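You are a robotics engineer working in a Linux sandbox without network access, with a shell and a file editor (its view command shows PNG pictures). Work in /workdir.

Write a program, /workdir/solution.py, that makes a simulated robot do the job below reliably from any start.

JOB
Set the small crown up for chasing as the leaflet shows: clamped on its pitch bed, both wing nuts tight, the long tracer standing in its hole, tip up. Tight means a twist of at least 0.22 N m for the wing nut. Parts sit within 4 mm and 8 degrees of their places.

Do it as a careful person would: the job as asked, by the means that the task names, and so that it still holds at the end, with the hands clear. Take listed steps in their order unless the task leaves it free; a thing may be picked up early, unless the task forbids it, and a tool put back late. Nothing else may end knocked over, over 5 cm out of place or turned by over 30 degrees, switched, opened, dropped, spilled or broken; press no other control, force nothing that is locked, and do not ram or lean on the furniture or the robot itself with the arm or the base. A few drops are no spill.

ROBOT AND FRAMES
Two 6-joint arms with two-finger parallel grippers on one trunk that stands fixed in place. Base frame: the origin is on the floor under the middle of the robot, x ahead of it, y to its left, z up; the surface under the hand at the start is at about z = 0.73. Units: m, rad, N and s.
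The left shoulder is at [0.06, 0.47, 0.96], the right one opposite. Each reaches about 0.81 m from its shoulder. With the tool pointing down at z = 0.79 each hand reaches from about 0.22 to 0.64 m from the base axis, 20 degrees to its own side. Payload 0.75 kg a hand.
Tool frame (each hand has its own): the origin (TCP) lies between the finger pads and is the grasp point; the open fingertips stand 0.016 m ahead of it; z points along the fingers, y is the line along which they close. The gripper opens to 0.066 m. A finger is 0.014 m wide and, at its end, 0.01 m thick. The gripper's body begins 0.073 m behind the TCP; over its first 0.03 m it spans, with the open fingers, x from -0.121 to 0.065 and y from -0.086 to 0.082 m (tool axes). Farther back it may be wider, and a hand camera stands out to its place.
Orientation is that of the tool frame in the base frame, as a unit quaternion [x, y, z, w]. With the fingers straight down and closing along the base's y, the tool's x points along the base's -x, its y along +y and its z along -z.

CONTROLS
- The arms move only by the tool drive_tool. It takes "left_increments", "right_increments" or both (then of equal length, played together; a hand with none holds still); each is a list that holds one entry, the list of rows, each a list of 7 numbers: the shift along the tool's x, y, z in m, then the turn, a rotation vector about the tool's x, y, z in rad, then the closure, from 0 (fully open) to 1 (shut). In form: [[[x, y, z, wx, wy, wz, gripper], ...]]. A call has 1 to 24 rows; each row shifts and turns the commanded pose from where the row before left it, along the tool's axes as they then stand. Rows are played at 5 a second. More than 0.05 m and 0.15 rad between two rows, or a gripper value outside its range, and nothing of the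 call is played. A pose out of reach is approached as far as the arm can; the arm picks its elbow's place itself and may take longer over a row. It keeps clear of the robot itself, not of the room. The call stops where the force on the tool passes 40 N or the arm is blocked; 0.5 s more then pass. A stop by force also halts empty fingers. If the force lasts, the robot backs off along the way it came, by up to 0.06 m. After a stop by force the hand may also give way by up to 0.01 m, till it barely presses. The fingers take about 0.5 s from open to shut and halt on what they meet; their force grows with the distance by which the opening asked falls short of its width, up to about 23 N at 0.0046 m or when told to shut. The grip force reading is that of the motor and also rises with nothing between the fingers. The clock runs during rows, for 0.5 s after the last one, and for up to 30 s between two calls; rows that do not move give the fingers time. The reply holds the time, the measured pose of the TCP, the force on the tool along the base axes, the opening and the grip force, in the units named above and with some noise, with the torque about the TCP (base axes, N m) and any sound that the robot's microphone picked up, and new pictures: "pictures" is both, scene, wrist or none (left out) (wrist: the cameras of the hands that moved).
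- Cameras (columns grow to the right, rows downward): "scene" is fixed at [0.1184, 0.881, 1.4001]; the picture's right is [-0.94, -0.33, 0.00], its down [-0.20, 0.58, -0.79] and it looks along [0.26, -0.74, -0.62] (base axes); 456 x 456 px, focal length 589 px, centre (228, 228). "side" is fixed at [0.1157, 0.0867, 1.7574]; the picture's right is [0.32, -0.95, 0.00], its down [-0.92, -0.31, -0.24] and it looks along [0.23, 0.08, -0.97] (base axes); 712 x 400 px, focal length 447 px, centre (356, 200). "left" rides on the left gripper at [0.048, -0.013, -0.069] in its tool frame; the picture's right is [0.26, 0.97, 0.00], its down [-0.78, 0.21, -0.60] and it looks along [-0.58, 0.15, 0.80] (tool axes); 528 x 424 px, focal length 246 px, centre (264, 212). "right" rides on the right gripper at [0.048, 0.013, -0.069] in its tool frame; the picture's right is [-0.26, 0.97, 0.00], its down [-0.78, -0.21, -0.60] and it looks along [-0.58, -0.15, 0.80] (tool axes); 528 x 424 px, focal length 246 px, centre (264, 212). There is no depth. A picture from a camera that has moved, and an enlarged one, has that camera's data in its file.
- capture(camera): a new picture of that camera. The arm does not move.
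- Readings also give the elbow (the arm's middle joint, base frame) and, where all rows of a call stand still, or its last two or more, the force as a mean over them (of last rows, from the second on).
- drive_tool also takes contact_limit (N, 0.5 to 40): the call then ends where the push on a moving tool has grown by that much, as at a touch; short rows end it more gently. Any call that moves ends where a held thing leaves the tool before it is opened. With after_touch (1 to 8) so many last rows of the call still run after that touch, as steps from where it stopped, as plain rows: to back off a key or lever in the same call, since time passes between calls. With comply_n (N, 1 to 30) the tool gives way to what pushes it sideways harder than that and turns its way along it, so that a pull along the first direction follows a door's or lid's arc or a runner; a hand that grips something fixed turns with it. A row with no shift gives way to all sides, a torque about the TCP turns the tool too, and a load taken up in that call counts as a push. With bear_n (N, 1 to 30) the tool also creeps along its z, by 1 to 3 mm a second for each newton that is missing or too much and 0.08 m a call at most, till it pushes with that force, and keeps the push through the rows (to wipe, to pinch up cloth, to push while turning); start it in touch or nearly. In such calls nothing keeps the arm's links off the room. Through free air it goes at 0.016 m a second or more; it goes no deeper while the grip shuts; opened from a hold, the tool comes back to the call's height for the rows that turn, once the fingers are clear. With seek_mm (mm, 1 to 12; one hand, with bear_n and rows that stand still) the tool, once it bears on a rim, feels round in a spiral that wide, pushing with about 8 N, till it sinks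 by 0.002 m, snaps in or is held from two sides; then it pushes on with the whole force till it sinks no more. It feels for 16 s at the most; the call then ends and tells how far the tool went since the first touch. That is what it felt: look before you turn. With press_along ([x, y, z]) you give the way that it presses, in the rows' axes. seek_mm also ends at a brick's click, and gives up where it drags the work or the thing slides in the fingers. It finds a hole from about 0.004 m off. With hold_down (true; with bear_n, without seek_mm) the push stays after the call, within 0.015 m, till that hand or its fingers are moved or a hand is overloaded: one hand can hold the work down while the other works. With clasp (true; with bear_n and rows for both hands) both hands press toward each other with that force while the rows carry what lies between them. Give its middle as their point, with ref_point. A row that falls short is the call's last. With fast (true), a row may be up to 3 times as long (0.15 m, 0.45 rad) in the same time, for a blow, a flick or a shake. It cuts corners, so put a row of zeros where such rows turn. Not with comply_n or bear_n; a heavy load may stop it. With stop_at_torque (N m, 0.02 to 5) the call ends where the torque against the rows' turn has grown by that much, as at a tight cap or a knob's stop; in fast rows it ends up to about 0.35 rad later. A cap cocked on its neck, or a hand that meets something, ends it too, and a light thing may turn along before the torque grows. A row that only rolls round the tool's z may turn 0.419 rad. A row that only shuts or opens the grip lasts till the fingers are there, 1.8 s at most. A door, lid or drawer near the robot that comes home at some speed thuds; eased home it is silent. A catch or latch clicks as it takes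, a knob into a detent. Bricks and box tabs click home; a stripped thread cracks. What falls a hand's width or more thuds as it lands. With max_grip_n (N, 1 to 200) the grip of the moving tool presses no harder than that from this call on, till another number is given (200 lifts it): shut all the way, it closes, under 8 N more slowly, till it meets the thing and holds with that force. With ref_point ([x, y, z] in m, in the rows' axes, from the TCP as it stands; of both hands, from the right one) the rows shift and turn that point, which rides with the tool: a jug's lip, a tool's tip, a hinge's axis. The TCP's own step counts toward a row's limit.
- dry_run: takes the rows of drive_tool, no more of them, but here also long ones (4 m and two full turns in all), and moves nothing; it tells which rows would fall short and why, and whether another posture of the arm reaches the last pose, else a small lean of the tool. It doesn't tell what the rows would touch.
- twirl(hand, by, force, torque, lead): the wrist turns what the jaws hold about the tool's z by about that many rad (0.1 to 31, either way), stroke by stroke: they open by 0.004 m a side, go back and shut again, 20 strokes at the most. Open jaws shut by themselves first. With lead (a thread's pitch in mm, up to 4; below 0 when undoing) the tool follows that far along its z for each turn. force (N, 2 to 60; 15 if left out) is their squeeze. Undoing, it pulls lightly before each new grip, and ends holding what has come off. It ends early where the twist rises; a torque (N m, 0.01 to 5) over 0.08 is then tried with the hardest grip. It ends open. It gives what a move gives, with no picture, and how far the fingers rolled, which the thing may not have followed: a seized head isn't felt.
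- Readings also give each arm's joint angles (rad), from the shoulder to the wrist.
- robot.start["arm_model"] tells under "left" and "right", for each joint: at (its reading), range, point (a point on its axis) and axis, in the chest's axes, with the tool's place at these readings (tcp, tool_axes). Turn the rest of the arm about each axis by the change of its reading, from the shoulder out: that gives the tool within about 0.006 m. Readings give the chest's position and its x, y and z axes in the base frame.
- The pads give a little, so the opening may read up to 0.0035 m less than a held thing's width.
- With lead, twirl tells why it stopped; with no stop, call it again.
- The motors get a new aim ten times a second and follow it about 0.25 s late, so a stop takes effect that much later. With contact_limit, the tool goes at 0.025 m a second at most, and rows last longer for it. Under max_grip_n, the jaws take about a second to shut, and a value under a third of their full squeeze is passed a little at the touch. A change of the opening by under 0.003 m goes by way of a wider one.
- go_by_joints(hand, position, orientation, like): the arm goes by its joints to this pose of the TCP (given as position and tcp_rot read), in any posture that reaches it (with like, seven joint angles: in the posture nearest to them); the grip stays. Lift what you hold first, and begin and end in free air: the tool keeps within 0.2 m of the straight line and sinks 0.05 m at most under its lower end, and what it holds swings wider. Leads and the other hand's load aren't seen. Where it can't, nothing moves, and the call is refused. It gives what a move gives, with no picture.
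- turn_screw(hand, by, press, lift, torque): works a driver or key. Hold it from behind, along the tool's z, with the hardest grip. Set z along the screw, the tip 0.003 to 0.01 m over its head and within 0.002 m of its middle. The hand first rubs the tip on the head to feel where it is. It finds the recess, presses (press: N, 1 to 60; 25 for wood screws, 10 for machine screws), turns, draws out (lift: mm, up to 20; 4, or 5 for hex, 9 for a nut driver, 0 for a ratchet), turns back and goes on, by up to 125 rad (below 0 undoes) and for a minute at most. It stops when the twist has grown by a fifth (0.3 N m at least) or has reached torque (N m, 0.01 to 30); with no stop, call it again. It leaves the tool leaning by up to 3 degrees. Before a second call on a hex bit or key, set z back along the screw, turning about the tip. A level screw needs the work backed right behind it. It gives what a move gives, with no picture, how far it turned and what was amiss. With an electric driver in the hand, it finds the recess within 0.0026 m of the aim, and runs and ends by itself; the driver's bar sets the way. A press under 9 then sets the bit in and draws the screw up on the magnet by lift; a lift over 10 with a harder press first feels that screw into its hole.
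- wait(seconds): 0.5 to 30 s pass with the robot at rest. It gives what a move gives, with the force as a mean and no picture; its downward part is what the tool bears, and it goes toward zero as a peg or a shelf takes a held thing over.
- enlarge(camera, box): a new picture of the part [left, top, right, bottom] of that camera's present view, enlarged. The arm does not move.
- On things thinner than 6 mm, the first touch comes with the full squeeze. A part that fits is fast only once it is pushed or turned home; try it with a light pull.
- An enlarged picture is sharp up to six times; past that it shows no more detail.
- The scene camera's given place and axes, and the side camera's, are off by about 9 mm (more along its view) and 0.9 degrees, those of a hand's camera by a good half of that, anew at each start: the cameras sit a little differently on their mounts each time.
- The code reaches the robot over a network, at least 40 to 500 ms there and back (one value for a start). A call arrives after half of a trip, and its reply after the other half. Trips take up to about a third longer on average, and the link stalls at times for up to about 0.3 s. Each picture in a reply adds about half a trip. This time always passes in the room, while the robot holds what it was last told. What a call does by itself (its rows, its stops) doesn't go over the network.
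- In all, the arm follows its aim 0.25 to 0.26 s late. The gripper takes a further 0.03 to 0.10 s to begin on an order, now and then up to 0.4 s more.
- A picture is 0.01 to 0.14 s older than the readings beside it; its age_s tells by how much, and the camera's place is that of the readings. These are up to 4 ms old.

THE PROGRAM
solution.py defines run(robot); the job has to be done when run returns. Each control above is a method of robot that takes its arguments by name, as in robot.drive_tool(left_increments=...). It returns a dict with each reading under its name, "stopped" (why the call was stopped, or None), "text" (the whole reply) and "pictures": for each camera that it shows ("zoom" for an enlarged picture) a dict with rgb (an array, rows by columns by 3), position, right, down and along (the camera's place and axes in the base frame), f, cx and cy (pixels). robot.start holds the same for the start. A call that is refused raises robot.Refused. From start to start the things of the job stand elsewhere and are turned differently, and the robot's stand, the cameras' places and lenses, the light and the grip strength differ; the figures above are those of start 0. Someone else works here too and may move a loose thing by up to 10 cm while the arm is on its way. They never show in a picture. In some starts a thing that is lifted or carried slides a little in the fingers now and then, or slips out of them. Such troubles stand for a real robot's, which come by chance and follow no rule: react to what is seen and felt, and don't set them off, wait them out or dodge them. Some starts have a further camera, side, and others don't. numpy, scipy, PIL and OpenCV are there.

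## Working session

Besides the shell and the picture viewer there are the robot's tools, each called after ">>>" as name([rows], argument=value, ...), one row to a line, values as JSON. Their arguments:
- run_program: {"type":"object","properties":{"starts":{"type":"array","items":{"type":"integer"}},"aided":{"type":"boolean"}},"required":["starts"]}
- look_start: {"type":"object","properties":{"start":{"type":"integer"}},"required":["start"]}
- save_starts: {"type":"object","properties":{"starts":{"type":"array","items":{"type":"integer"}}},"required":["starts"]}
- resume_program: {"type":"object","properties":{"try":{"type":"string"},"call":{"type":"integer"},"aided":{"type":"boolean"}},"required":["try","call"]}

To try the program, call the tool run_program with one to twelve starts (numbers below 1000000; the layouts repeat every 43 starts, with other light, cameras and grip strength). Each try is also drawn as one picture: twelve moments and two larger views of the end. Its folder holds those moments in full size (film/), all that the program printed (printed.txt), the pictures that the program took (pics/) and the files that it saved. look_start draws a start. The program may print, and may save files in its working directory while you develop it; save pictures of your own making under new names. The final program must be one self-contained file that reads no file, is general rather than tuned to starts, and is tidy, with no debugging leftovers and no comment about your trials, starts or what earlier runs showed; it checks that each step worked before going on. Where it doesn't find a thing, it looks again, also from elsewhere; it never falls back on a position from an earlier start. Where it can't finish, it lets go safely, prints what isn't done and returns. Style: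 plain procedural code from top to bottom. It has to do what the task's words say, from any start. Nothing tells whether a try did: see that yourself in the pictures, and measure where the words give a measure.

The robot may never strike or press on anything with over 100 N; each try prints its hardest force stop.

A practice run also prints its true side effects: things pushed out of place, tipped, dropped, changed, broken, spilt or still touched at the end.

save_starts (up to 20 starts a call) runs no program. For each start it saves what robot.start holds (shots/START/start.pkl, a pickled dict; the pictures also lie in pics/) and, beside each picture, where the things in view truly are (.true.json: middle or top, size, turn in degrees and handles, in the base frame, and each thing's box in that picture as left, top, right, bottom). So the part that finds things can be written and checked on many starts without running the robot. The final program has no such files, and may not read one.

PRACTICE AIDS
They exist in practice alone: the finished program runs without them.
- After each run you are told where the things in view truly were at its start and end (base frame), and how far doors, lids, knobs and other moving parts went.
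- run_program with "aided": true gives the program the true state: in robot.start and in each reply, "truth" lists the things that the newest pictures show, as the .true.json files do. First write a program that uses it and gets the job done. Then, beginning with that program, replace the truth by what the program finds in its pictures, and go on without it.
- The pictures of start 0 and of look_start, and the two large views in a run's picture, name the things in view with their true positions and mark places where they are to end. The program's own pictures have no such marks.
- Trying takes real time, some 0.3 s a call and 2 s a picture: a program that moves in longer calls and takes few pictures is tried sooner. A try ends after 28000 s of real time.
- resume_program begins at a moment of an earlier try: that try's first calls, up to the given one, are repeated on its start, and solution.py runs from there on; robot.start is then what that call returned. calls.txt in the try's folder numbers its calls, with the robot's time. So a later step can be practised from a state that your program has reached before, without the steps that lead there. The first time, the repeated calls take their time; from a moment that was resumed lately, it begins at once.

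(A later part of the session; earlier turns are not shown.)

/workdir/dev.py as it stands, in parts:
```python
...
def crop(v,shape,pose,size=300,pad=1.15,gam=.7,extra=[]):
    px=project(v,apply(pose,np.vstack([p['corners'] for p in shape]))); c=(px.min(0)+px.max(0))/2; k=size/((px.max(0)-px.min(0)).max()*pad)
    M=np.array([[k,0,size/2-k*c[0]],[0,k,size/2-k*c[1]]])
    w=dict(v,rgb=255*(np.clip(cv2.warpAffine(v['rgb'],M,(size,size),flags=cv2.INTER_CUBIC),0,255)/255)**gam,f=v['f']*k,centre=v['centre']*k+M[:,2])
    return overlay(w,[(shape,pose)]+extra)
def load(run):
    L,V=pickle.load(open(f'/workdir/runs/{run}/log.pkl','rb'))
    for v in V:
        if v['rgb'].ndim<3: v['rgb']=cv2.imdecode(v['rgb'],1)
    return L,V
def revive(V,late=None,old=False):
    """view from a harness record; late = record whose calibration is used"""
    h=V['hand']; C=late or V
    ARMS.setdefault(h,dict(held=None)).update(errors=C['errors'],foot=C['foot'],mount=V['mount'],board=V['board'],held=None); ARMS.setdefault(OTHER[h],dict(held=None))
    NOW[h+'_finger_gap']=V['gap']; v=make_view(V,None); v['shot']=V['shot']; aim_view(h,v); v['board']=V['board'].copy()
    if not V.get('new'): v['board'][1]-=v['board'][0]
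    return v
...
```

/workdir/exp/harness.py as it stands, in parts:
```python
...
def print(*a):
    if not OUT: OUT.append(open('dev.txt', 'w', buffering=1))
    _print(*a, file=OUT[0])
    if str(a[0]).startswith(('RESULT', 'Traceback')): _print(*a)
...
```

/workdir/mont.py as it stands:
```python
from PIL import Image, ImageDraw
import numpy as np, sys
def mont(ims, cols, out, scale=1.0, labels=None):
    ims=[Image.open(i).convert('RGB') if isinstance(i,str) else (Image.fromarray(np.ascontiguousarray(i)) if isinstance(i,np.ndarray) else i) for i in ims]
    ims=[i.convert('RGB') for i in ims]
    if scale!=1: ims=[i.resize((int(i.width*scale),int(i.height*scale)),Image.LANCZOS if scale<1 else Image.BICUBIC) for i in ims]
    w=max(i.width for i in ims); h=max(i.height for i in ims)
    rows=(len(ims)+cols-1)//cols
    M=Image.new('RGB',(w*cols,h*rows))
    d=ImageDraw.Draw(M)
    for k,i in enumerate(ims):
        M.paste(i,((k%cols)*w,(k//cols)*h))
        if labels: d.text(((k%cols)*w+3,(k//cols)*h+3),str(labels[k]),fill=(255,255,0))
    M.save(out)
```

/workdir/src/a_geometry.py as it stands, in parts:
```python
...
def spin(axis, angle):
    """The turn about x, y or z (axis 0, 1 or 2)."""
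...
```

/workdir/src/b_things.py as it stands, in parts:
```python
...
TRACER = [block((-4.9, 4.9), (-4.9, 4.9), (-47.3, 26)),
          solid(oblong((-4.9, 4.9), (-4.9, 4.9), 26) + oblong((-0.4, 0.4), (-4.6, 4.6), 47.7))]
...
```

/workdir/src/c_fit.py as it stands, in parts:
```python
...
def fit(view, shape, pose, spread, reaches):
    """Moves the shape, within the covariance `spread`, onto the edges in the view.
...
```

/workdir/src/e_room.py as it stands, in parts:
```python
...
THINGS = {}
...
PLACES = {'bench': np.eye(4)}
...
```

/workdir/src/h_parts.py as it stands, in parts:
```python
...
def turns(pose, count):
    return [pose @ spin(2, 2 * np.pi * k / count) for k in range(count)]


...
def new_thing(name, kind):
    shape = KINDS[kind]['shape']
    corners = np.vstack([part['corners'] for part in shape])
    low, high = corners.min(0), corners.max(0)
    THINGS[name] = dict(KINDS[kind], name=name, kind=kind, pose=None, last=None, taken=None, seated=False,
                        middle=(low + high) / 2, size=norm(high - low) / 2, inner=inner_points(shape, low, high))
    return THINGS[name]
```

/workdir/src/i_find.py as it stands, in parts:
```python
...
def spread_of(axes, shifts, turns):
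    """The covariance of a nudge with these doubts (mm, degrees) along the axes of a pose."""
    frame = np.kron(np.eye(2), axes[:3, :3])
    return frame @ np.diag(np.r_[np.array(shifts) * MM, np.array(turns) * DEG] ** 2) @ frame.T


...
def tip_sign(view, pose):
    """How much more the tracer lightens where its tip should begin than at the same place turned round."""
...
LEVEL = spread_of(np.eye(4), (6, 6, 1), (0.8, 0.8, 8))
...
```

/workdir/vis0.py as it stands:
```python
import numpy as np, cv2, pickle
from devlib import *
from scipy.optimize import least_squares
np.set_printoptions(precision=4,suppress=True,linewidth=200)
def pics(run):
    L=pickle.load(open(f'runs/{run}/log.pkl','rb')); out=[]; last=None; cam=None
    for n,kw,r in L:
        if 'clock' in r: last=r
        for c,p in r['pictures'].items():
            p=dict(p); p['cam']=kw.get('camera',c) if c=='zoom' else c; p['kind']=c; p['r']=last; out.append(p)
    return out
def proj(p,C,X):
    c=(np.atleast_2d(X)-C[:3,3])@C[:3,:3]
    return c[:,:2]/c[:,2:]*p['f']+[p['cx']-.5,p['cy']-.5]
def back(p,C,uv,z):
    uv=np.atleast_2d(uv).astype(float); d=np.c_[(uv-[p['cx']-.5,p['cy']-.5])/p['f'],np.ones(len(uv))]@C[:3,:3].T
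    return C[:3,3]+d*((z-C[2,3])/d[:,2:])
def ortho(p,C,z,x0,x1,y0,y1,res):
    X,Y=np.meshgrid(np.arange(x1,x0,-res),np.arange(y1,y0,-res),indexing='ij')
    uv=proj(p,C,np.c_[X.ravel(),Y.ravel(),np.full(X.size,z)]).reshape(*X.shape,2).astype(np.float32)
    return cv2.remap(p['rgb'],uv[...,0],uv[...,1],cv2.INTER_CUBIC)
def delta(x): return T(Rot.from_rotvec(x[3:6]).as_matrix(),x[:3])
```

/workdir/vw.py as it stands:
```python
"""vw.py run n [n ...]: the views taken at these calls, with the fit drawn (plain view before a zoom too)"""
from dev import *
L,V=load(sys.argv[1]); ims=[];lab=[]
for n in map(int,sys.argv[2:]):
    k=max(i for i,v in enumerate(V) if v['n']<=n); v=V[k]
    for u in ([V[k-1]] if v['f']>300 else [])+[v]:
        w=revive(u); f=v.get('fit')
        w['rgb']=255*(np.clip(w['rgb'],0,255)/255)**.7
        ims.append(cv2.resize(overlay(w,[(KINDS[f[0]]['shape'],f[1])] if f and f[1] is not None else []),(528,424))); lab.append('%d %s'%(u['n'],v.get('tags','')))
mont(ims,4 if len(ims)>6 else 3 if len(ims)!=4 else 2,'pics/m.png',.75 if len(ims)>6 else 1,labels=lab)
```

View /workdir/pics/m1.png

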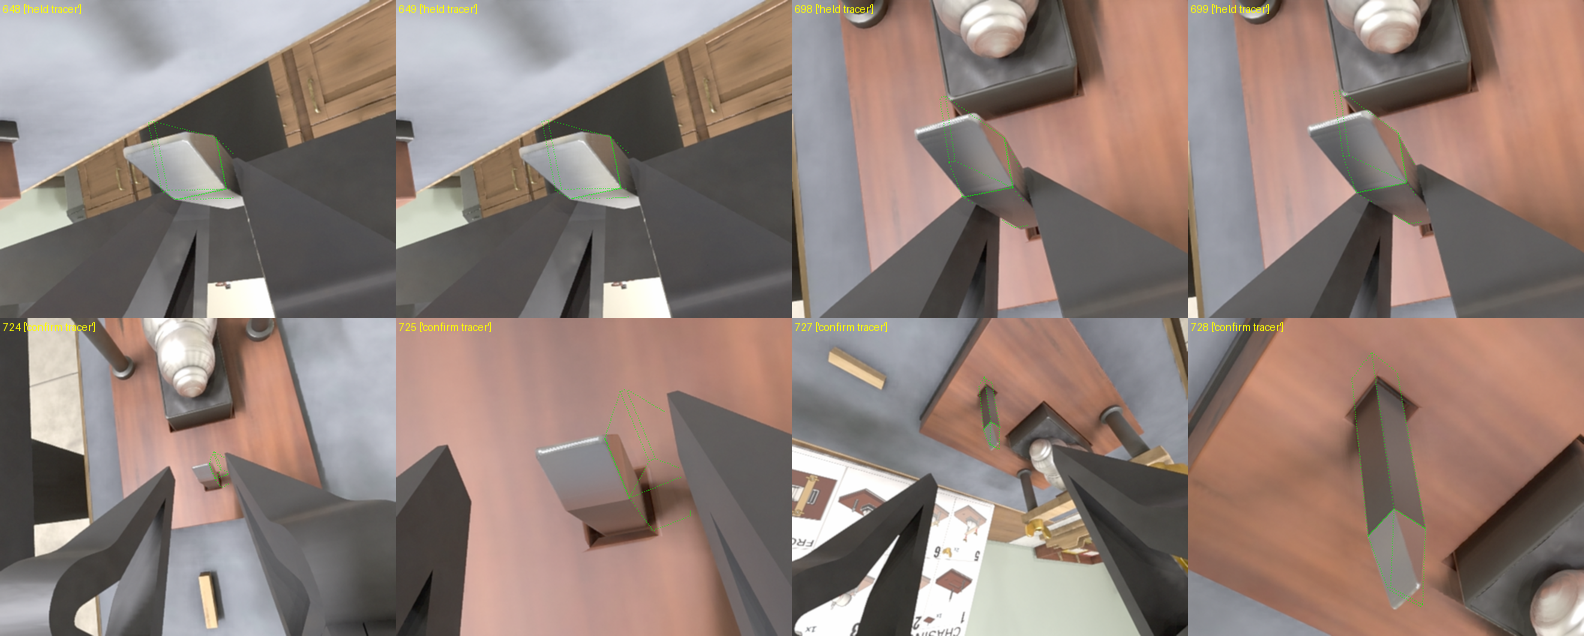

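View /workdir/pics/m.png

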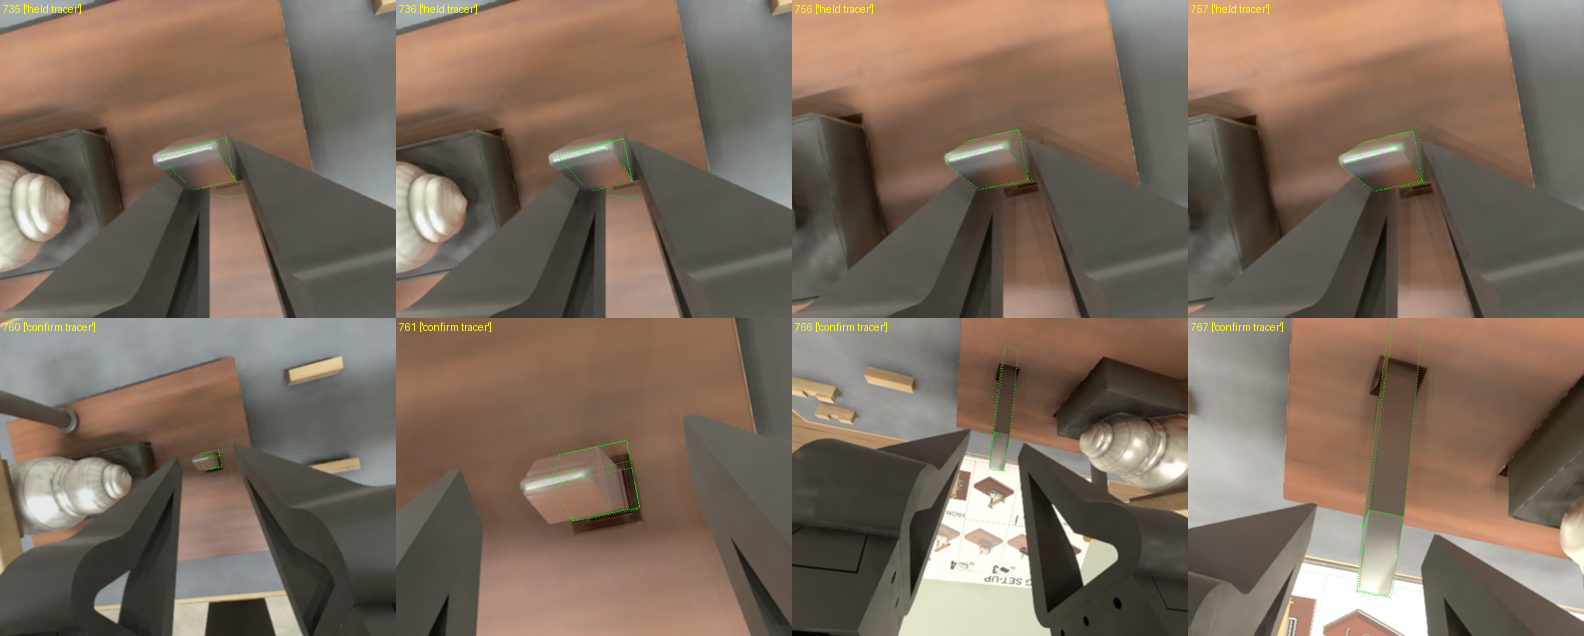

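```bash
cd /workdir; cat src/i_find.py; grep -n "tracer" runs/061_start1006/dev.txt | head -5
```

```text
# ---------------------------------------------------------------- finding the loose parts

BENCH = np.array([[-0.15, -0.52], [0.27, 0.385]])


def spread_of(axes, shifts, turns):
    """The covariance of a nudge with these doubts (mm, degrees) along the axes of a pose."""
    frame = np.kron(np.eye(2), axes[:3, :3])
    return frame @ np.diag(np.r_[np.array(shifts) * MM, np.array(turns) * DEG] ** 2) @ frame.T


def corners_of(thing, pose):
    return apply(pose, np.vstack([part['corners'] for part in thing['shape']]))


def middle_of(thing, pose):
    return apply(pose, thing['middle'])


def paint(size, outlines):
    """The mask of the convex hulls of these sets of pixels."""
    mask = np.zeros(size, np.uint8)
    for pixels in outlines:
        cv2.fillConvexPoly(mask, cv2.convexHull(np.round(np.clip(pixels, -1e5, 1e5) * 8).astype(np.int32)), 1, shift=3)
    return mask


def solids_at(shape, pose):
    return [apply(pose, part['corners']) for part in shape if part['faces'] is not None]


def colour_map(view, colour):
    """For each pixel: 1 where it has the colour, -1 where it has not, and 0 where the fingers are."""
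    if colour not in view:
        size = view['rgb'].shape[:2]
        fingers = [project(view, corners) for shape, pose in view['hiding'][:2] for corners in solids_at(shape, pose)]
        free = 1 - cv2.dilate(paint(size, fingers), np.ones((5, 5)))
        view[colour] = ((2 * likeness(view, colour, np.mgrid[:size[1], :size[0]].T) - 1) * free).astype(np.float32)
    return view[colour]


def stencil(outlines, rim_width):
    """Weights that sum a colour map over these outlines (px round their middle) less a rim round them."""
    half = int(max(np.abs(pixels).max() for pixels in outlines)) + rim_width + 2
    inside = paint((2 * half + 1,) * 2, [pixels + half for pixels in outlines])
    around = cv2.dilate(inside, cv2.getStructuringElement(cv2.MORPH_ELLIPSE, (2 * rim_width + 1,) * 2)) - inside
    return np.float32(0.62 * inside / inside.sum() - 0.38 * around / around.sum())


def cast(view, points, height):
    """Where the camera's rays through the points meet the level plane at this height."""
    eye = view['camera'][:3, 3]
    return eye + (points - eye) * (height - eye[2]) / (points[..., 2:] - eye[2])


def colour_plan(view, colour, plane):
    """The colour map as it falls on a level grid; 0 where that is out of view or seen at too flat an angle."""
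    pixels = project(view, plane).astype(np.float32)
    alike = cv2.remap(colour_map(view, colour), pixels[..., 0], pixels[..., 1], cv2.INTER_LINEAR)
    return alike * (unit(view['camera'][:3, 3] - plane)[..., 2] > 0.5)


def spot(view, thing, level=0.0, spacing=0.003):
    """The places where the view shows the part's colour in about its outline, each with its vote, best first."""
    plane = grid((-0.22, 0.33), (-0.58, 0.45), level + middle_of(thing, thing['rests'][0])[2], spacing)
    alike = colour_plan(view, thing['colour'], plane)
    alike[behind(plane.reshape(-1, 3), view['camera'][:3, 3], LEAFLET, PLACES['bench']).reshape(alike.shape)] = -1
    if thing['kind'] == 'nut':
        # A glint may leave no more than a ring of a nut's colour.
        alike = cv2.morphologyEx(np.where(alike == 0, -1, alike), cv2.MORPH_CLOSE, np.ones((5, 5)))
    for other in THINGS.values():
        if other is not thing and other['pose'] is not None and other['kind'] == thing['kind']:
            alike[norm(plane - cast(view, middle_of(other, other['pose']), plane[0, 0, 2])) < 0.024] = -1
    votes = np.full(alike.shape, -1.0)
    for rest in thing['rests']:
        for pose in turns(np.eye(4), 24):
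            outlines = [(corners - middle_of(thing, pose @ rest))[:, 1::-1] / spacing
                        for corners in solids_at(thing['shape'], pose @ rest)]
            votes = np.maximum(votes, cv2.filter2D(alike, -1, stencil(outlines, 3), borderType=cv2.BORDER_CONSTANT))
    on_bench = apply(inv(PLACES['bench']), plane)[..., :2]
    votes[((on_bench < BENCH[0]) | (on_bench > BENCH[1])).any(-1)] = -1
    places = []
    while votes.max() > 0.15 and len(places) < 4:
        places.append((votes.max(), plane.reshape(-1, 3)[votes.argmax()]))
        votes[norm(plane - places[-1][1]) < max(thing['size'], 0.035)] = -1
    return places


def ground(points):
    """The height of the table, the board, the base, the bed or a stand under each point."""
    heights = np.full(len(points), TABLE_Z * MM)
    for part, pose in ((BASE[0], np.eye(4)), (BED[0], THINGS['bed']['pose']),
                       *((part, PLACES['bench']) for part in (ROOM[0], *STANDS))):
        if pose is not None:
            local, low, high = apply(inv(pose), points), part['corners'].min(0), part['corners'].max(0)
            under = ((local > low) & (local < high))[:, :2].all(1)
            heights[under] = np.maximum(heights[under], round(pose[2, 3], 4) + high[2])
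    return heights


def proposals(view, thing, place, reach=0.022):
    """The ways in which the part may lie near this place that best fill its colour in the view."""
    spacing, half = thing['size'] / 40, 1.6 * thing['size'] + reach + 0.008
    plane = place + grid((-half, half), (-half, half), 0, spacing)
    alike, near = colour_plan(view, thing['colour'], plane), norm(plane - place) < reach
    on_work = place[2] > OVER_BENCH
    levels = np.unique(LEDGES[thing['kind']] if on_work else ground(plane[::4, ::4].reshape(-1, 3)))
    ways = [(level, shift(z=level) @ rest) for level in levels for rest in thing['rests']]
    ways += [(None, perch) for perch in thing['perches'] if ((levels > 0.005) & (levels < 0.025)).any()]
    found = []
    for level, rest in ways:
        middle, fitting = middle_of(thing, rest), []
        for turn in turns(np.eye(4), 1 if thing['kind'] == 'crown' and rest[2, 2] < -0.9 else 36):
            pose = shift(*cast(view, place, middle[2])) @ turn @ shift(*-middle) @ rest
            outlines = [(cast(view, corners, place[2]) - place)[:, 1::-1] / spacing
                        for corners in solids_at(thing['shape'], pose)]
            votes = cv2.filter2D(alike, -1, stencil(outlines, int(0.005 / spacing) + 1))[near]
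            pose = shift(*cast(view, plane[near][votes.argmax()], middle[2])) @ turn @ shift(*-middle) @ rest
            under = ground(apply(pose, thing['inner']))
            if on_work or level is None or ((under > level).mean() < 0.1 and (under == level).mean() > 0.3):
                fitting.append((votes.max(), pose))
        ranked = sorted(fitting, key=lambda pair: -pair[0])
        found += [(rank < 3, vote, pose) for rank, (vote, pose) in enumerate(ranked)]
    found.sort(key=lambda entry: -entry[1])
    return [pose for rank, (leading, _, pose) in enumerate(found) if leading or rank < 16]


def colour_share(view, thing, pose):
    """How much of what the view shows of the part in this pose has the part's colour."""
    points = apply(pose, thing['inner'])
    points = points[in_sight(view, points)]
    return likeness(view, thing['colour'], project(view, points)[None]).mean() if len(points) > 10 else 0.0


def match(view, thing, poses, spread, reaches):
    """Fits the part from each of these poses; returns how well it agrees with the view and its pose, best first.

    Colour counts only for a part that lies loose: on the clamp or in the fingers, metal mirrors what is near.
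    """
    seen, found = past(view, thing), []
    loose = not thing['seated'] and all(arm['held'] is not thing for arm in ARMS.values())
    for pose in poses:
        pose, shares, _ = fit(seen, thing['shape'], pose, spread, reaches)
        found.append((np.mean(shares) * (min(1, 0.2 + 2 * colour_share(seen, thing, pose)) if loose else 1), pose))
    return sorted(found, key=lambda pair: -pair[0])


def shade(view, pose, points):
    """The log brightness at these points of a part (mm), and which of them are in sight."""
    points = apply(pose, np.array(points) * MM)
    return log_colour(sample(view['rgb'], project(view, points)[None]))[0, :, 2], in_sight(view, points)


def hollow_sign(view, pose):
    """How much more the shading varies where the bed's hollow should be wide than at the same place turned round."""
    varies = []
    for way in (1, -1):
        rows = [shade(view, pose, [(x, way * y, 29.7) for x in range(-22, 23, 2)]) for y in range(14, 43, 2)]
        shades, seen = np.array(rows).swapaxes(0, 1)
        flat = np.median(shade(view, pose, [(x, way * 49, 29.7) for x in range(-22, 23, 2)])[0])
        outer = np.abs(np.arange(-22, 23, 2)) > 16
        telling = (outer | (np.arange(14, 43, 2)[:, None] > 36)) & (seen > 0)
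        varies.append(np.abs(shades - flat)[telling].mean() if telling.sum() > 30 else np.nan)
    return np.nan_to_num(np.log(varies[0] / varies[1]))


def tip_sign(view, pose):
    """How much more the tracer lightens where its tip should begin than at the same place turned round."""
    near = apply(inv(pose), view['camera'][:3, 3])
    face = 4.5 * np.sign(near[:2]) * (np.abs(near[:2]) == np.abs(near[:2]).max())
    steps = []
    for way in (1, -1):
        shades, seen = shade(view, pose, [(*face * (1 - (z > 26) * 0.25), way * z) for z in (19, 21, 23, 29, 31, 33)])
        steps.append(abs(shades[3:].mean() - shades[:3].mean()) if seen.all() else 0.0)
    return 4 * (steps[0] - steps[1])


def pad_sign(view, pose):
    """How well the bar's red pad agrees with this pose: it shows on top if upside down, and at one side if on edge."""
    if abs(pose[2, 2]) > 0.7:
        rows = [[(x * side, y, 11.7 * (pose[2, 2] > 0)) for x in xs for side in (-1, 1) for y in (-5, 0, 5)]
                for xs in ((4, 11, 18), (38, 46, 54))]
    else:
        rows = [[(x, 8.5, z) for x in range(-20, 21, 4)] for z in (-2, 13.7)]
    colours = np.median(log_colour(sample(view['rgb'], project(view, apply(pose, np.array(rows) * MM)))), 1)
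    redder, yellower, _ = colours[0] - colours[1]
    return np.sign(pose[2, 2]) * (1.2 - 7 * (redder - yellower)) if abs(pose[2, 2]) > 0.7 else 4 * redder


SIGNS = {'bed': (hollow_sign, spin(2, np.pi)), 'tracer': (tip_sign, spin(0, np.pi)),
         'bar': (pad_sign, shift(z=0.0117) @ spin(1, np.pi))}
# The ways in which a part can be turned that only a close look tells apart.
TWINS = {'tracer': [flip @ roll for flip in (np.eye(4), spin(0, np.pi)) for roll in (np.eye(4), spin(2, 90 * DEG))]}
LEVEL = spread_of(np.eye(4), (6, 6, 1), (0.8, 0.8, 8))
LEANING = spread_of(np.eye(4), (6, 6, 5), (7, 7, 8))


def settled(view, thing, pose):
    """The pose moved away from the camera till the part lies on something."""
    points, parts = apply(pose, shape_skin(thing['shape'])), obstacles(thing)
    ray = unit(middle_of(thing, pose) - view['camera'][:3, 3])
    by = next((by for by in np.arange(0, 0.015, 0.001) if clearance(points + by * ray, parts) < 0.001), 0)
    return shift(*by * ray) @ pose


def refit(hand, view, thing, fits, twins=(np.eye(4),)):
    """Refines the best rough fits on an enlarged view: as the part is supposed to lie, or leaning if it clearly does.

    A nut on its side rocks onto either wing; its pose is given with the wings level, as it is to be gripped.
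    """
    near = close_up(hand, view, corners_of(thing, fits[0][1]), thing['zoom'])
    level = match(near, thing, [pose @ twin for _, pose in fits[:10] for twin in twins], LEVEL, (12, 6, 4, 3))
    leaning = level[:3]
    for reaches in ((12, 8, 6), (8, 4, 3)):
        leaning = match(near, thing, [pose for _, pose in leaning], LEANING, reaches)
    margin = 0.05 if thing['kind'] == 'bar' or level[0][0] < 0.55 else 0.15
    score, pose = leaning[0] if leaning[0][0] > level[0][0] + margin else level[0]
    if thing['kind'] == 'nut' and abs(pose[2, 2]) < 0.5:
        pose = pose @ spin(2, -np.arctan2(pose[2, 0], pose[2, 1]))
    return near, score, pose if thing['seated'] else settled(near, thing, pose)


def study(hand, view, thing, place):
    """The part's pose, if the view shows the whole of it near this place and tells its way round; else None."""
    fits = match(view, thing, proposals(view, thing, place), LEVEL, (8, 4, 3))
    if not fits or fits[0][0] < 0.6 * thing['sure']:
        return None
    near, score, pose = refit(hand, view, thing, fits, TWINS.get(thing['kind'], [np.eye(4)]))
    inner = apply(pose, thing['inner'])
    if (score < thing['sure'] or in_sight(view, inner).mean() < 0.85
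            or clearance(inner, placed_parts(ROOM, PLACES['bench'])) < -0.015):
        return None
    if thing['kind'] not in SIGNS:
        return pose
    sign, turned_round = SIGNS[thing['kind']]
    sign = sign(past(near, thing), pose)
    pose = pose if sign > 0 else pose @ turned_round
    if thing['kind'] == 'tracer':
        # Rolled by half a turn it is the same thing; its grasps are written for its x down or its y up.
        pose = max(turns(pose, 2), key=lambda rolled: rolled[2, 1] - rolled[2, 0])
    return pose if abs(sign) > 0.45 else None


def confirm(hand, view, thing, others=()):
    """Fits the part where it is supposed to be, or in one of the other poses; forgets its pose if it is not there."""
    starts = [shift(x, y) @ thing['pose'] for x, y in ((0, 0), (0.006, 0), (-0.006, 0), (0, 0.006), (0, -0.006))]
    _, score, pose = refit(hand, view, thing, match(view, thing, [*starts, *others], LEVEL, (12, 6, 4, 3)))
    if score > 0.85 * thing['sure']:
        thing['pose'] = pose
    else:
        forget(thing)
    return thing['pose'] is not None


def forget(thing):
    thing.update(last=middle_of(thing, thing['pose']), pose=None, seated=False)


def free_hand(place):
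    """The nearer of the hands that hold nothing, opened, with the other one out of the way."""
    hand = min(HANDS, key=lambda hand: norm(ARMS[hand]['foot'][:2, 3] - place[:2]) + (ARMS[hand]['held'] is not None))
    park(OTHER[hand])
    ARMS[hand]['grip'] = 0.0
    return hand


def examine(thing, place):
    """Looks for the part near this place from close by, from up to three sides; tells whether it was found."""
    hand, level = free_hand(place), LEDGES.get(thing['kind'], 0.0) * (place[2] > OVER_BENCH)
    for turn in (0, 90, -90):
        view = look(hand, place, 0.21, roll=heading(hand, place) + turn * DEG if turn else None)
        if view is not None:
            spots = [spotted for _, spotted in spot(view, thing, level) if norm((spotted - place)[:2]) < 0.13]
            if not spots:
                return False
            for spotted in spots[:2 if turn else 1]:
                thing['pose'] = study(hand, view, thing, spotted)
                if thing['pose'] is not None:
                    return True
            place = spots[0]
    return False


def overview(x, y, turn):
    hand = free_hand(np.array([x, y]))
    view = look(hand, (x, y, 0), 0.33, roll=heading(hand, (x, y)) + turn * DEG, above=0.08)
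    if view is not None:
        sight_base(hand, view)
    return view


def glance():
    """Four views that show most of the bench."""
    views = [overview(*target) for target in ((0.12, 0.25, 50), (0, 0.25, -50), (-0.03, -0.27, 50), (0.12, -0.25, -50))]
    return [view for view in views if view is not None]


def sweep(turn):
    """As many views as it takes to show every place on the bench clearly."""
    plane = apply(PLACES['bench'], grid(*BENCH.T, 0.01, 0.015))
    unseen, views = np.ones(plane.shape[:2]), []
    while unseen.any():
        crowd = unseen * cv2.GaussianBlur(unseen, (0, 0), 6, borderType=cv2.BORDER_CONSTANT)
        target = plane.reshape(-1, 3)[crowd.argmax()]
        unseen[norm(plane - target) < 0.04] = 0
        view = overview(*target[:2], turn)
        if view is not None:
            steep = unit(view['camera'][:3, 3] - plane)[..., 2] > 0.7
            seen = steep & in_sight(view, plane.reshape(-1, 3)).reshape(steep.shape)
            unseen *= 1 - cv2.erode(np.uint8(seen), np.ones((3, 3)))
            views.append(view)
    return views


def follow_up(thing, views, tried):
    """Examines the places where the views seem to show the part, with less faith in those tried before."""
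    spots = [pair for view in views for pair in spot(view, thing)]
    for _ in range(4):
        votes = [vote - 0.35 * sum(norm(place - other) < 0.05 for other in tried) for vote, place in spots]
        if max(votes, default=0) > 0.15:
            tried.append(spots[np.argmax(votes)][1])
            if examine(thing, tried[-1]):
                return
    if thing['taken'] is not None and thing['kind'] in LEDGES:
        examine(thing, np.array([0, 0.04, LEDGES[thing['kind']]]))


def find(things):
    """Looks for these parts, first where they were last and then all over the bench; tells whether all were found."""
    for thing in things:
        if thing['pose'] is None and thing['last'] is not None:
            examine(thing, thing['last'])
    tried = {thing['name']: [] for thing in things}
    for turn in (None, 90, 0, -90):
        missing = [thing for thing in things if thing['pose'] is None]
        if not missing:
            return True
        views = glance() if turn is None else sweep(turn)
        for thing in missing:
            follow_up(thing, views, tried[thing['name']])
    return all(thing['pose'] is not None for thing in things)


def look_round(place):
    """Finds anew the loose parts that lay near this place, as one of them may have been moved."""
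    near = [thing for thing in THINGS.values() if thing['pose'] is not None and not thing['seated']
            and norm((middle_of(thing, thing['pose']) - place)[:2]) < thing['size'] + 0.15]
    for thing in near:
        forget(thing)
        find([thing])


def check_clamp(hand):
    """Looks whether the clamp has been moved, and lets the work frame go with it; tells whether it had been."""
    park(OTHER[hand])
    view = look(hand, (0, 0.015, 0.04), 0.33, above=0.05)
    if view is None:
        return False
    starts = [start for start in (np.eye(4), spot_base([view], np.eye(4))) if start is not None]
    spread = spread_of(np.eye(4), (10, 10, 0.01), (0.01, 0.01, 4))
    fits = [fit(past(view, BASE), BASE, start, spread, (16, 12, 6, 4, 3)) for start in starts]
    base, (share, _), _ = max(fits, key=lambda found: found[1])
    if share < 0.5 or norm(between(np.eye(4), base) * (1, 1, 1, 0, 0, 0.1)) < 0.002:
        return False
    back = inv(base)
    PLACES['bench'] = back @ PLACES['bench']
    for name, arm in ARMS.items():
        arm['foot'] = back @ arm['foot']
        arm['sightings'] = [(shot, back @ seen, weight) for shot, seen, weight in arm['sightings']]
        learn_errors(name)
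    for thing in THINGS.values():
        for key in ('pose', 'taken'):
            if thing[key] is not None and not thing['seated']:
                thing[key] = back @ thing[key]
    return True
6:#61  study tracer s0.58 [ 135.2 -283.7   17.6] [90.8 -0.8 89.9] T[ 2.4  1.3 -1.4] y-90.0 t90
109:#601 plan tracer ('right', 'g106 w9 l4>5', '[ -90.  -210.     4.9] [90.  0. 60.]', False, 10.4) 5.4s
110:#606  confirm tracer True s0.61 moved [-0.8 -0.8  2.2] [ 0.2  1.1 -0.3] T[2.6 0.5 0.9] y-90.0 t90
116:#632 plan tracer ('right', 'g129 w9 l50>40', '[  0.  -85.   58.3] [  0.   0. 180.]', True, 7.0) 3.6s
117:#636  confirm tracer True s0.56 moved [-3.9  1.1 -0.4] [-1.2 -0.  -0.1] T[ 0.3  1.  -0.5] y-120.0 t90
```

```bash
cd /workdir; for r in runs/04[6-9]_* runs/05*_* runs/06*_*; do [ -f $r/dev.txt ] && grep -q "SEAT tracer" $r/dev.txt && echo $r $(grep "study tracer" $r/dev.txt | grep -v NONE | head -1 | awk '{print $1,$4}') held $(grep -A30 "plan tracer" $r/dev.txt | grep "held" | awk '{print $4}' | tr -d s | head -4 | tr '\n' ' ') $(grep "confirm tracer" $r/dev.txt | tail -1 | awk '{print $5,$(NF-1)}'); done | column -c 200; python3 vw.py 061_start1006 61 606 636 680
```

```text
bash: column: command not found
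```

View /workdir/pics/m.png

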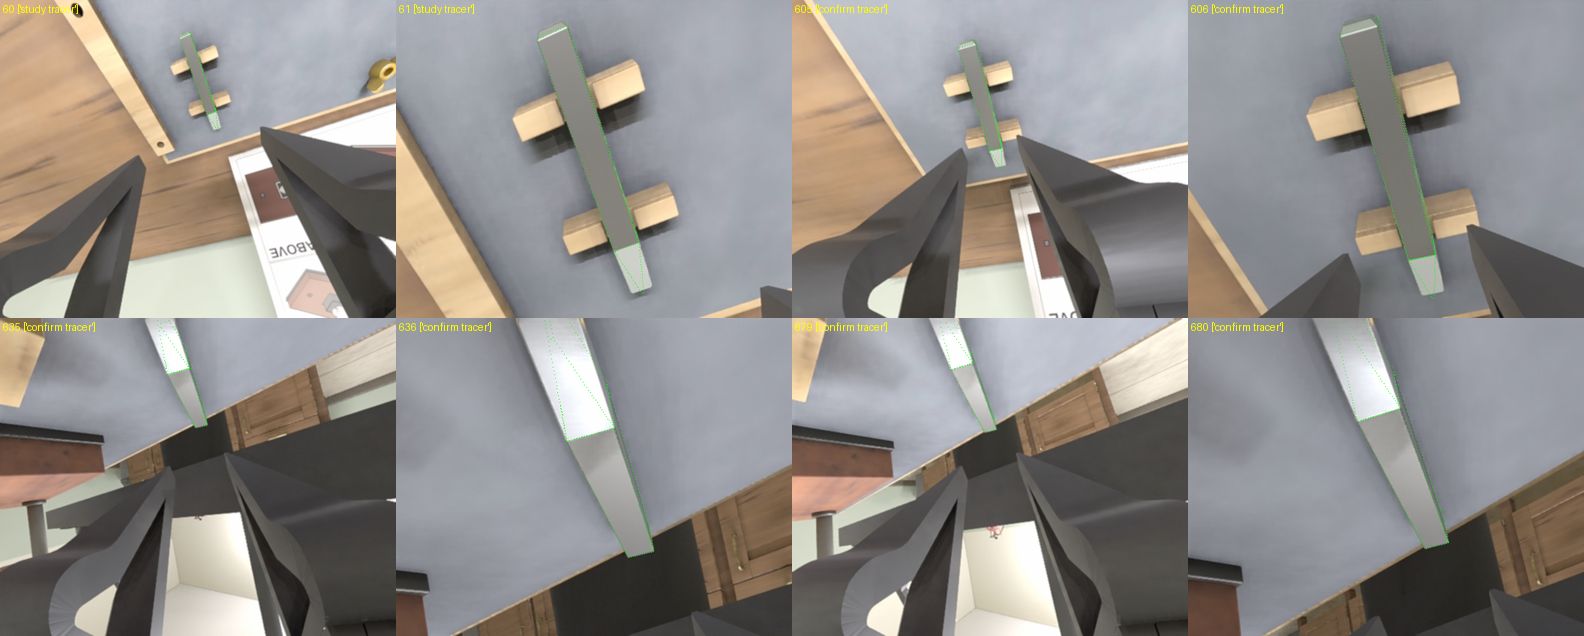

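```bash
cd /workdir; sed -n 20,60p dev.py; cat > an89.py <<'E'
from dev import *
new_thing('tracer','tracer'); t=THINGS['tracer']; PLACES['bench']=np.eye(4)
out={'study':[], 'confirm':[], 'held':[]}
for r in sorted(glob.glob('runs/05[0-9]_*')+glob.glob('runs/06*_*')):
    if not os.path.exists(r+'/log.pkl'): continue
    L,V=load(os.path.basename(r)); line=r[5:]
    for v in V:
        for k in out:
            if k+' tracer' in v.get('tags',[]) and v.get('fit') and v['fit'][1] is not None:
                w=revive(v); p=v['fit'][1]
                t['seated']=True
                if k=='study':
                    s=tip_sign(w,p)
                    if abs(s)<.45: continue
                    p=p if s>0 else p@spin(0,np.pi)
                if abs(p[2,2])>.5 and k!='held': continue
                p=max(turns(p,4),key=lambda q:-q[2,0]) if abs(p[2,2])<.5 else p
                sc=[np.mean(fit(w,TRACER,q,LEVEL,(12,6,4,3))[1]) for q in turns(p,4)[:2]]
                if max(sc)>.4 or k=='held': out[k].append((round(sc[0]-sc[1],2),r[5:],v['n']))
for k in out:
    print(k,len(out[k]),np.percentile([o[0] for o in out[k]],[0,5,10,25,50,75,100]),sorted(out[k])[:14])
E
OMP_NUM_THREADS=1 timeout 570 python3 an89.py
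```

```text
        for o in [o for o in out if o['h']==h and o['sc']>.68 and o['n']>200][:n]:
            C=shift(*-ARMS[h]['shoulder'])@B@o['C0']
            w=np.linalg.inv(np.linalg.inv(o['info'])+WOBBLE)
            ARMS[h]['sightings'].append(((o['q'],inv(links(h,o['q'])[-1])@C),o['C'],w))
        learn_errors(h); learn_errors(h)
def offview(p):
    h=p['cam']; NOW.update(p['r']); q=read_angles(h)
    return make_view(p,true_camera(h,(q,inv(links(h,q)[-1])@read_camera(h,p)),ARMS[h]['errors']))
import fit0
def sheet(p,C,O,U,V,ur,vr,res=.0002,grid=.01,gam=.6): return fit0.sheet(p,C,O,U,V,ur,vr,res,grid,gam)
def offview(p):
    h=p['cam']; NOW.update(p['r']); q=read_angles(h)
    v=make_view(p,true_camera(h,(q,inv(links(h,q)[-1])@read_camera(h,p)),ARMS[h]['errors']))
    v['hiding']=fingers_at(v['camera']@inv(mount(h)),NOW[h+'_finger_gap']); return v
def true_poses(s,th=None):
    from tab2 import truth
    c=[t for t in truth(s) if t['name']=='chasing clamp'][0]['centre']; out=[]
    for t in th or truth(s):
        A=shift(*(np.array(t['centre'])-[c[0],c[1],.745])); y=t.get('yaw',0)*DEG
        if t['name']=='pitch bed': out.append(('bed',A@spin(2,y+90*DEG)@shift(z=-.015)))
        if t['name']=='clamp bar': out.append(('bar',A@spin(2,y+90*DEG)@shift(z=-.0045)))
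        if t['name']=='wing nut': out.append(('nut',A@spin(2,y)@shift(z=-.011)))
        if t['name']=='long tracer': out.append(('tracer',A@spin(1,90*DEG)))
        if t['name'].startswith('small pitch'): out.append(('crown',A@spin(2,y)@spin(0,-90*DEG)))
    return out
SHAPES=dict(bed=BED,bar=BAR,nut=NUT,tracer=TRACER,crown=CROWN)
def crop(v,shape,pose,size=300,pad=1.15,gam=.7,extra=[]):
    px=project(v,apply(pose,np.vstack([p['corners'] for p in shape]))); c=(px.min(0)+px.max(0))/2; k=size/((px.max(0)-px.min(0)).max()*pad)
    M=np.array([[k,0,size/2-k*c[0]],[0,k,size/2-k*c[1]]])
    w=dict(v,rgb=255*(np.clip(cv2.warpAffine(v['rgb'],M,(size,size),flags=cv2.INTER_CUBIC),0,255)/255)**gam,f=v['f']*k,centre=v['centre']*k+M[:,2])
    return overlay(w,[(shape,pose)]+extra)
def load(run):
    L,V=pickle.load(open(f'/workdir/runs/{run}/log.pkl','rb'))
    for v in V:
        if v['rgb'].ndim<3: v['rgb']=cv2.imdecode(v['rgb'],1)
    return L,V
def revive(V,late=None,old=False):
    """view from a harness record; late = record whose calibration is used"""
    h=V['hand']; C=late or V
    ARMS.setdefault(h,dict(held=None)).update(errors=C['errors'],foot=C['foot'],mount=V['mount'],board=V['board'],held=None); ARMS.setdefault(OTHER[h],dict(held=None))
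    NOW[h+'_finger_gap']=V['gap']; v=make_view(V,None); v['shot']=V['shot']; aim_view(h,v); v['board']=V['board'].copy()
study 100 [-0.17  -0.02   0.058  0.09   0.1    0.12   0.2  ] [(np.float64(-0.17), '060_start194', 760), (np.float64(-0.12), '059_start183', 1022), (np.float64(-0.08), '060_start188', 830), (np.float64(-0.03), '055_start150', 713), (np.float64(-0.03), '061_start1000', 61), (np.float64(-0.02), '055_start150', 61), (np.float64(-0.01), '061_start1006', 61), (np.float64(0.01), '059_start187', 722), (np.float64(0.02), '055_start145', 64), (np.float64(0.04), '060_start189', 61), (np.float64(0.06), '055_start151', 62), (np.float64(0.07), '050_start161', 63), (np.float64(0.07), '061_start1004', 61), (np.float64(0.07), '061_start1005', 64)]
confirm 153 [-0.18  0.    0.01  0.06  0.08  0.11  0.24] [(np.float64(-0.18), '060_start194', 764), (np.float64(-0.17), '059_start183', 1025), (np.float64(-0.01), '050_start160', 740), (np.float64(-0.01), '055_start147', 727), (np.float64(-0.01), '059_start183', 986), (np.float64(-0.01), '061_start1005', 741), (np.float64(-0.0), '050_start153', 756), (np.float64(0.0), '051_start131', 640), (np.float64(0.0), '051_start134', 688), (np.float64(-0.0), '051_start136', 719), (np.float64(0.0), '056_start150', 781), (np.float64(-0.0), '057_start163', 677), (np.float64(-0.0), '059_start183', 1054), (np.float64(0.0), '060_start188', 836)]
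held 390 [-0.29  -0.01   0.     0.01   0.095  0.28   0.38 ] [(np.float64(-0.29), '059_start183', 1040), (np.float64(-0.25), '059_start183', 1037), (np.float64(-0.19), '061_start1006', 699), (np.float64(-0.14), '059_start183', 1066), (np.float64(-0.07), '057_start174', 664), (np.float64(-0.06), '061_start1006', 653), (np.float64(-0.03), '050_start165', 765), (np.float64(-0.02), '055_start143', 639), (np.float64(-0.02), '055_start148', 766), (np.float64(-0.02), '057_start157', 747), (np.float64(-0.02), '057_start173', 745), (np.float64(-0.02), '059_start187', 761), (np.float64(-0.01), '050_start153', 739), (np.float64(-0.01), '050_start165', 630)]
```

```bash
cd /workdir; cat > an89.py <<'E'
from dev import *
import pickle
new_thing('tracer','tracer'); t=THINGS['tracer']; PLACES['bench']=np.eye(4)
if not os.path.exists('tr.pkl'):
  D=[]
  for r in sorted(glob.glob('runs/05[0-9]_*')+glob.glob('runs/06*_*')):
    if not os.path.exists(r+'/log.pkl'): continue
    L,V=load(os.path.basename(r))
    for v in V:
        for k in ('study','confirm'):
            if k+' tracer' in v.get('tags',[]) and v.get('fit') and v['fit'][1] is not None:
                w=revive(v); p=v['fit'][1]
                if k=='study':
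                    s=tip_sign(w,p)
                    if abs(s)<.45: continue
                    p=p if s>0 else p@spin(0,np.pi)
                if abs(p[2,2])>.5: continue
                p=max(turns(p,4),key=lambda q:-q[2,0])
                if max(np.mean(fit(w,TRACER,q,LEVEL,(12,6,4,3))[1]) for q in turns(p,4)[:2])>.45: D.append((k,r[5:],v['n'],v,p))
  pickle.dump(D,open('tr.pkl','wb'))
D=pickle.load(open('tr.pkl','rb')); out={'study':[], 'confirm':[]}; ims=[];lab=[]
for k,r,n,v,p in D:
    w=revive(v); sc=[]; qs=[]
    for q in turns(p,4)[:2]:
        q=fit(w,TRACER,q,LEVEL,(12,6,4,3))[0]; qs.append(q)
        sc.append(fit(w,TRACER[1:],q,spread_of(q,(.5,.5,3),(2,2,2)),(12,6,4,3))[1][0])
    out[k].append((round(float(sc[0]-sc[1]),2),r,n))
    if sc[0]-sc[1]<.08 and k=='study': ims.append(crop(w,TRACER,qs[0],380)); lab.append('%s %d %.2f %.2f'%(r,n,*sc))
for k in out:
    print(k,len(out[k]),np.percentile([o[0] for o in out[k]],[0,5,10,25,50,75,100]),sorted(out[k])[:14])
mont(ims,4,'pics/m.png',1,labels=lab)
E
OMP_NUM_THREADS=1 timeout 570 python3 an89.py
```

```text
study 100 [-0.55   0.278  0.369  0.4    0.43   0.46   0.5  ] [(-0.55, '060_start194', 760), (-0.39, '059_start183', 1022), (-0.01, '060_start188', 830), (0.07, '055_start150', 713), (0.23, '060_start188', 833), (0.28, '059_start187', 722), (0.32, '050_start153', 61), (0.33, '061_start1000', 61), (0.34, '060_start188', 854), (0.36, '050_start161', 63), (0.37, '051_start129', 70), (0.37, '051_start135', 63), (0.37, '057_start156', 736), (0.37, '057_start156', 739)]
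confirm 152 [-0.82   0.     0.002  0.347  0.39   0.41   0.55 ] [(-0.82, '056_start150', 781), (-0.5, '059_start183', 1025), (-0.42, '060_start194', 764), (-0.22, '059_start183', 1054), (0.0, '050_start133', 658), (0.0, '050_start153', 756), (0.0, '051_start131', 640), (0.0, '051_start134', 688), (0.0, '051_start135', 766), (0.0, '051_start136', 719), (0.0, '055_start147', 727), (0.0, '055_start151', 730), (0.0, '055_start152', 666), (0.0, '057_start163', 677)]
```

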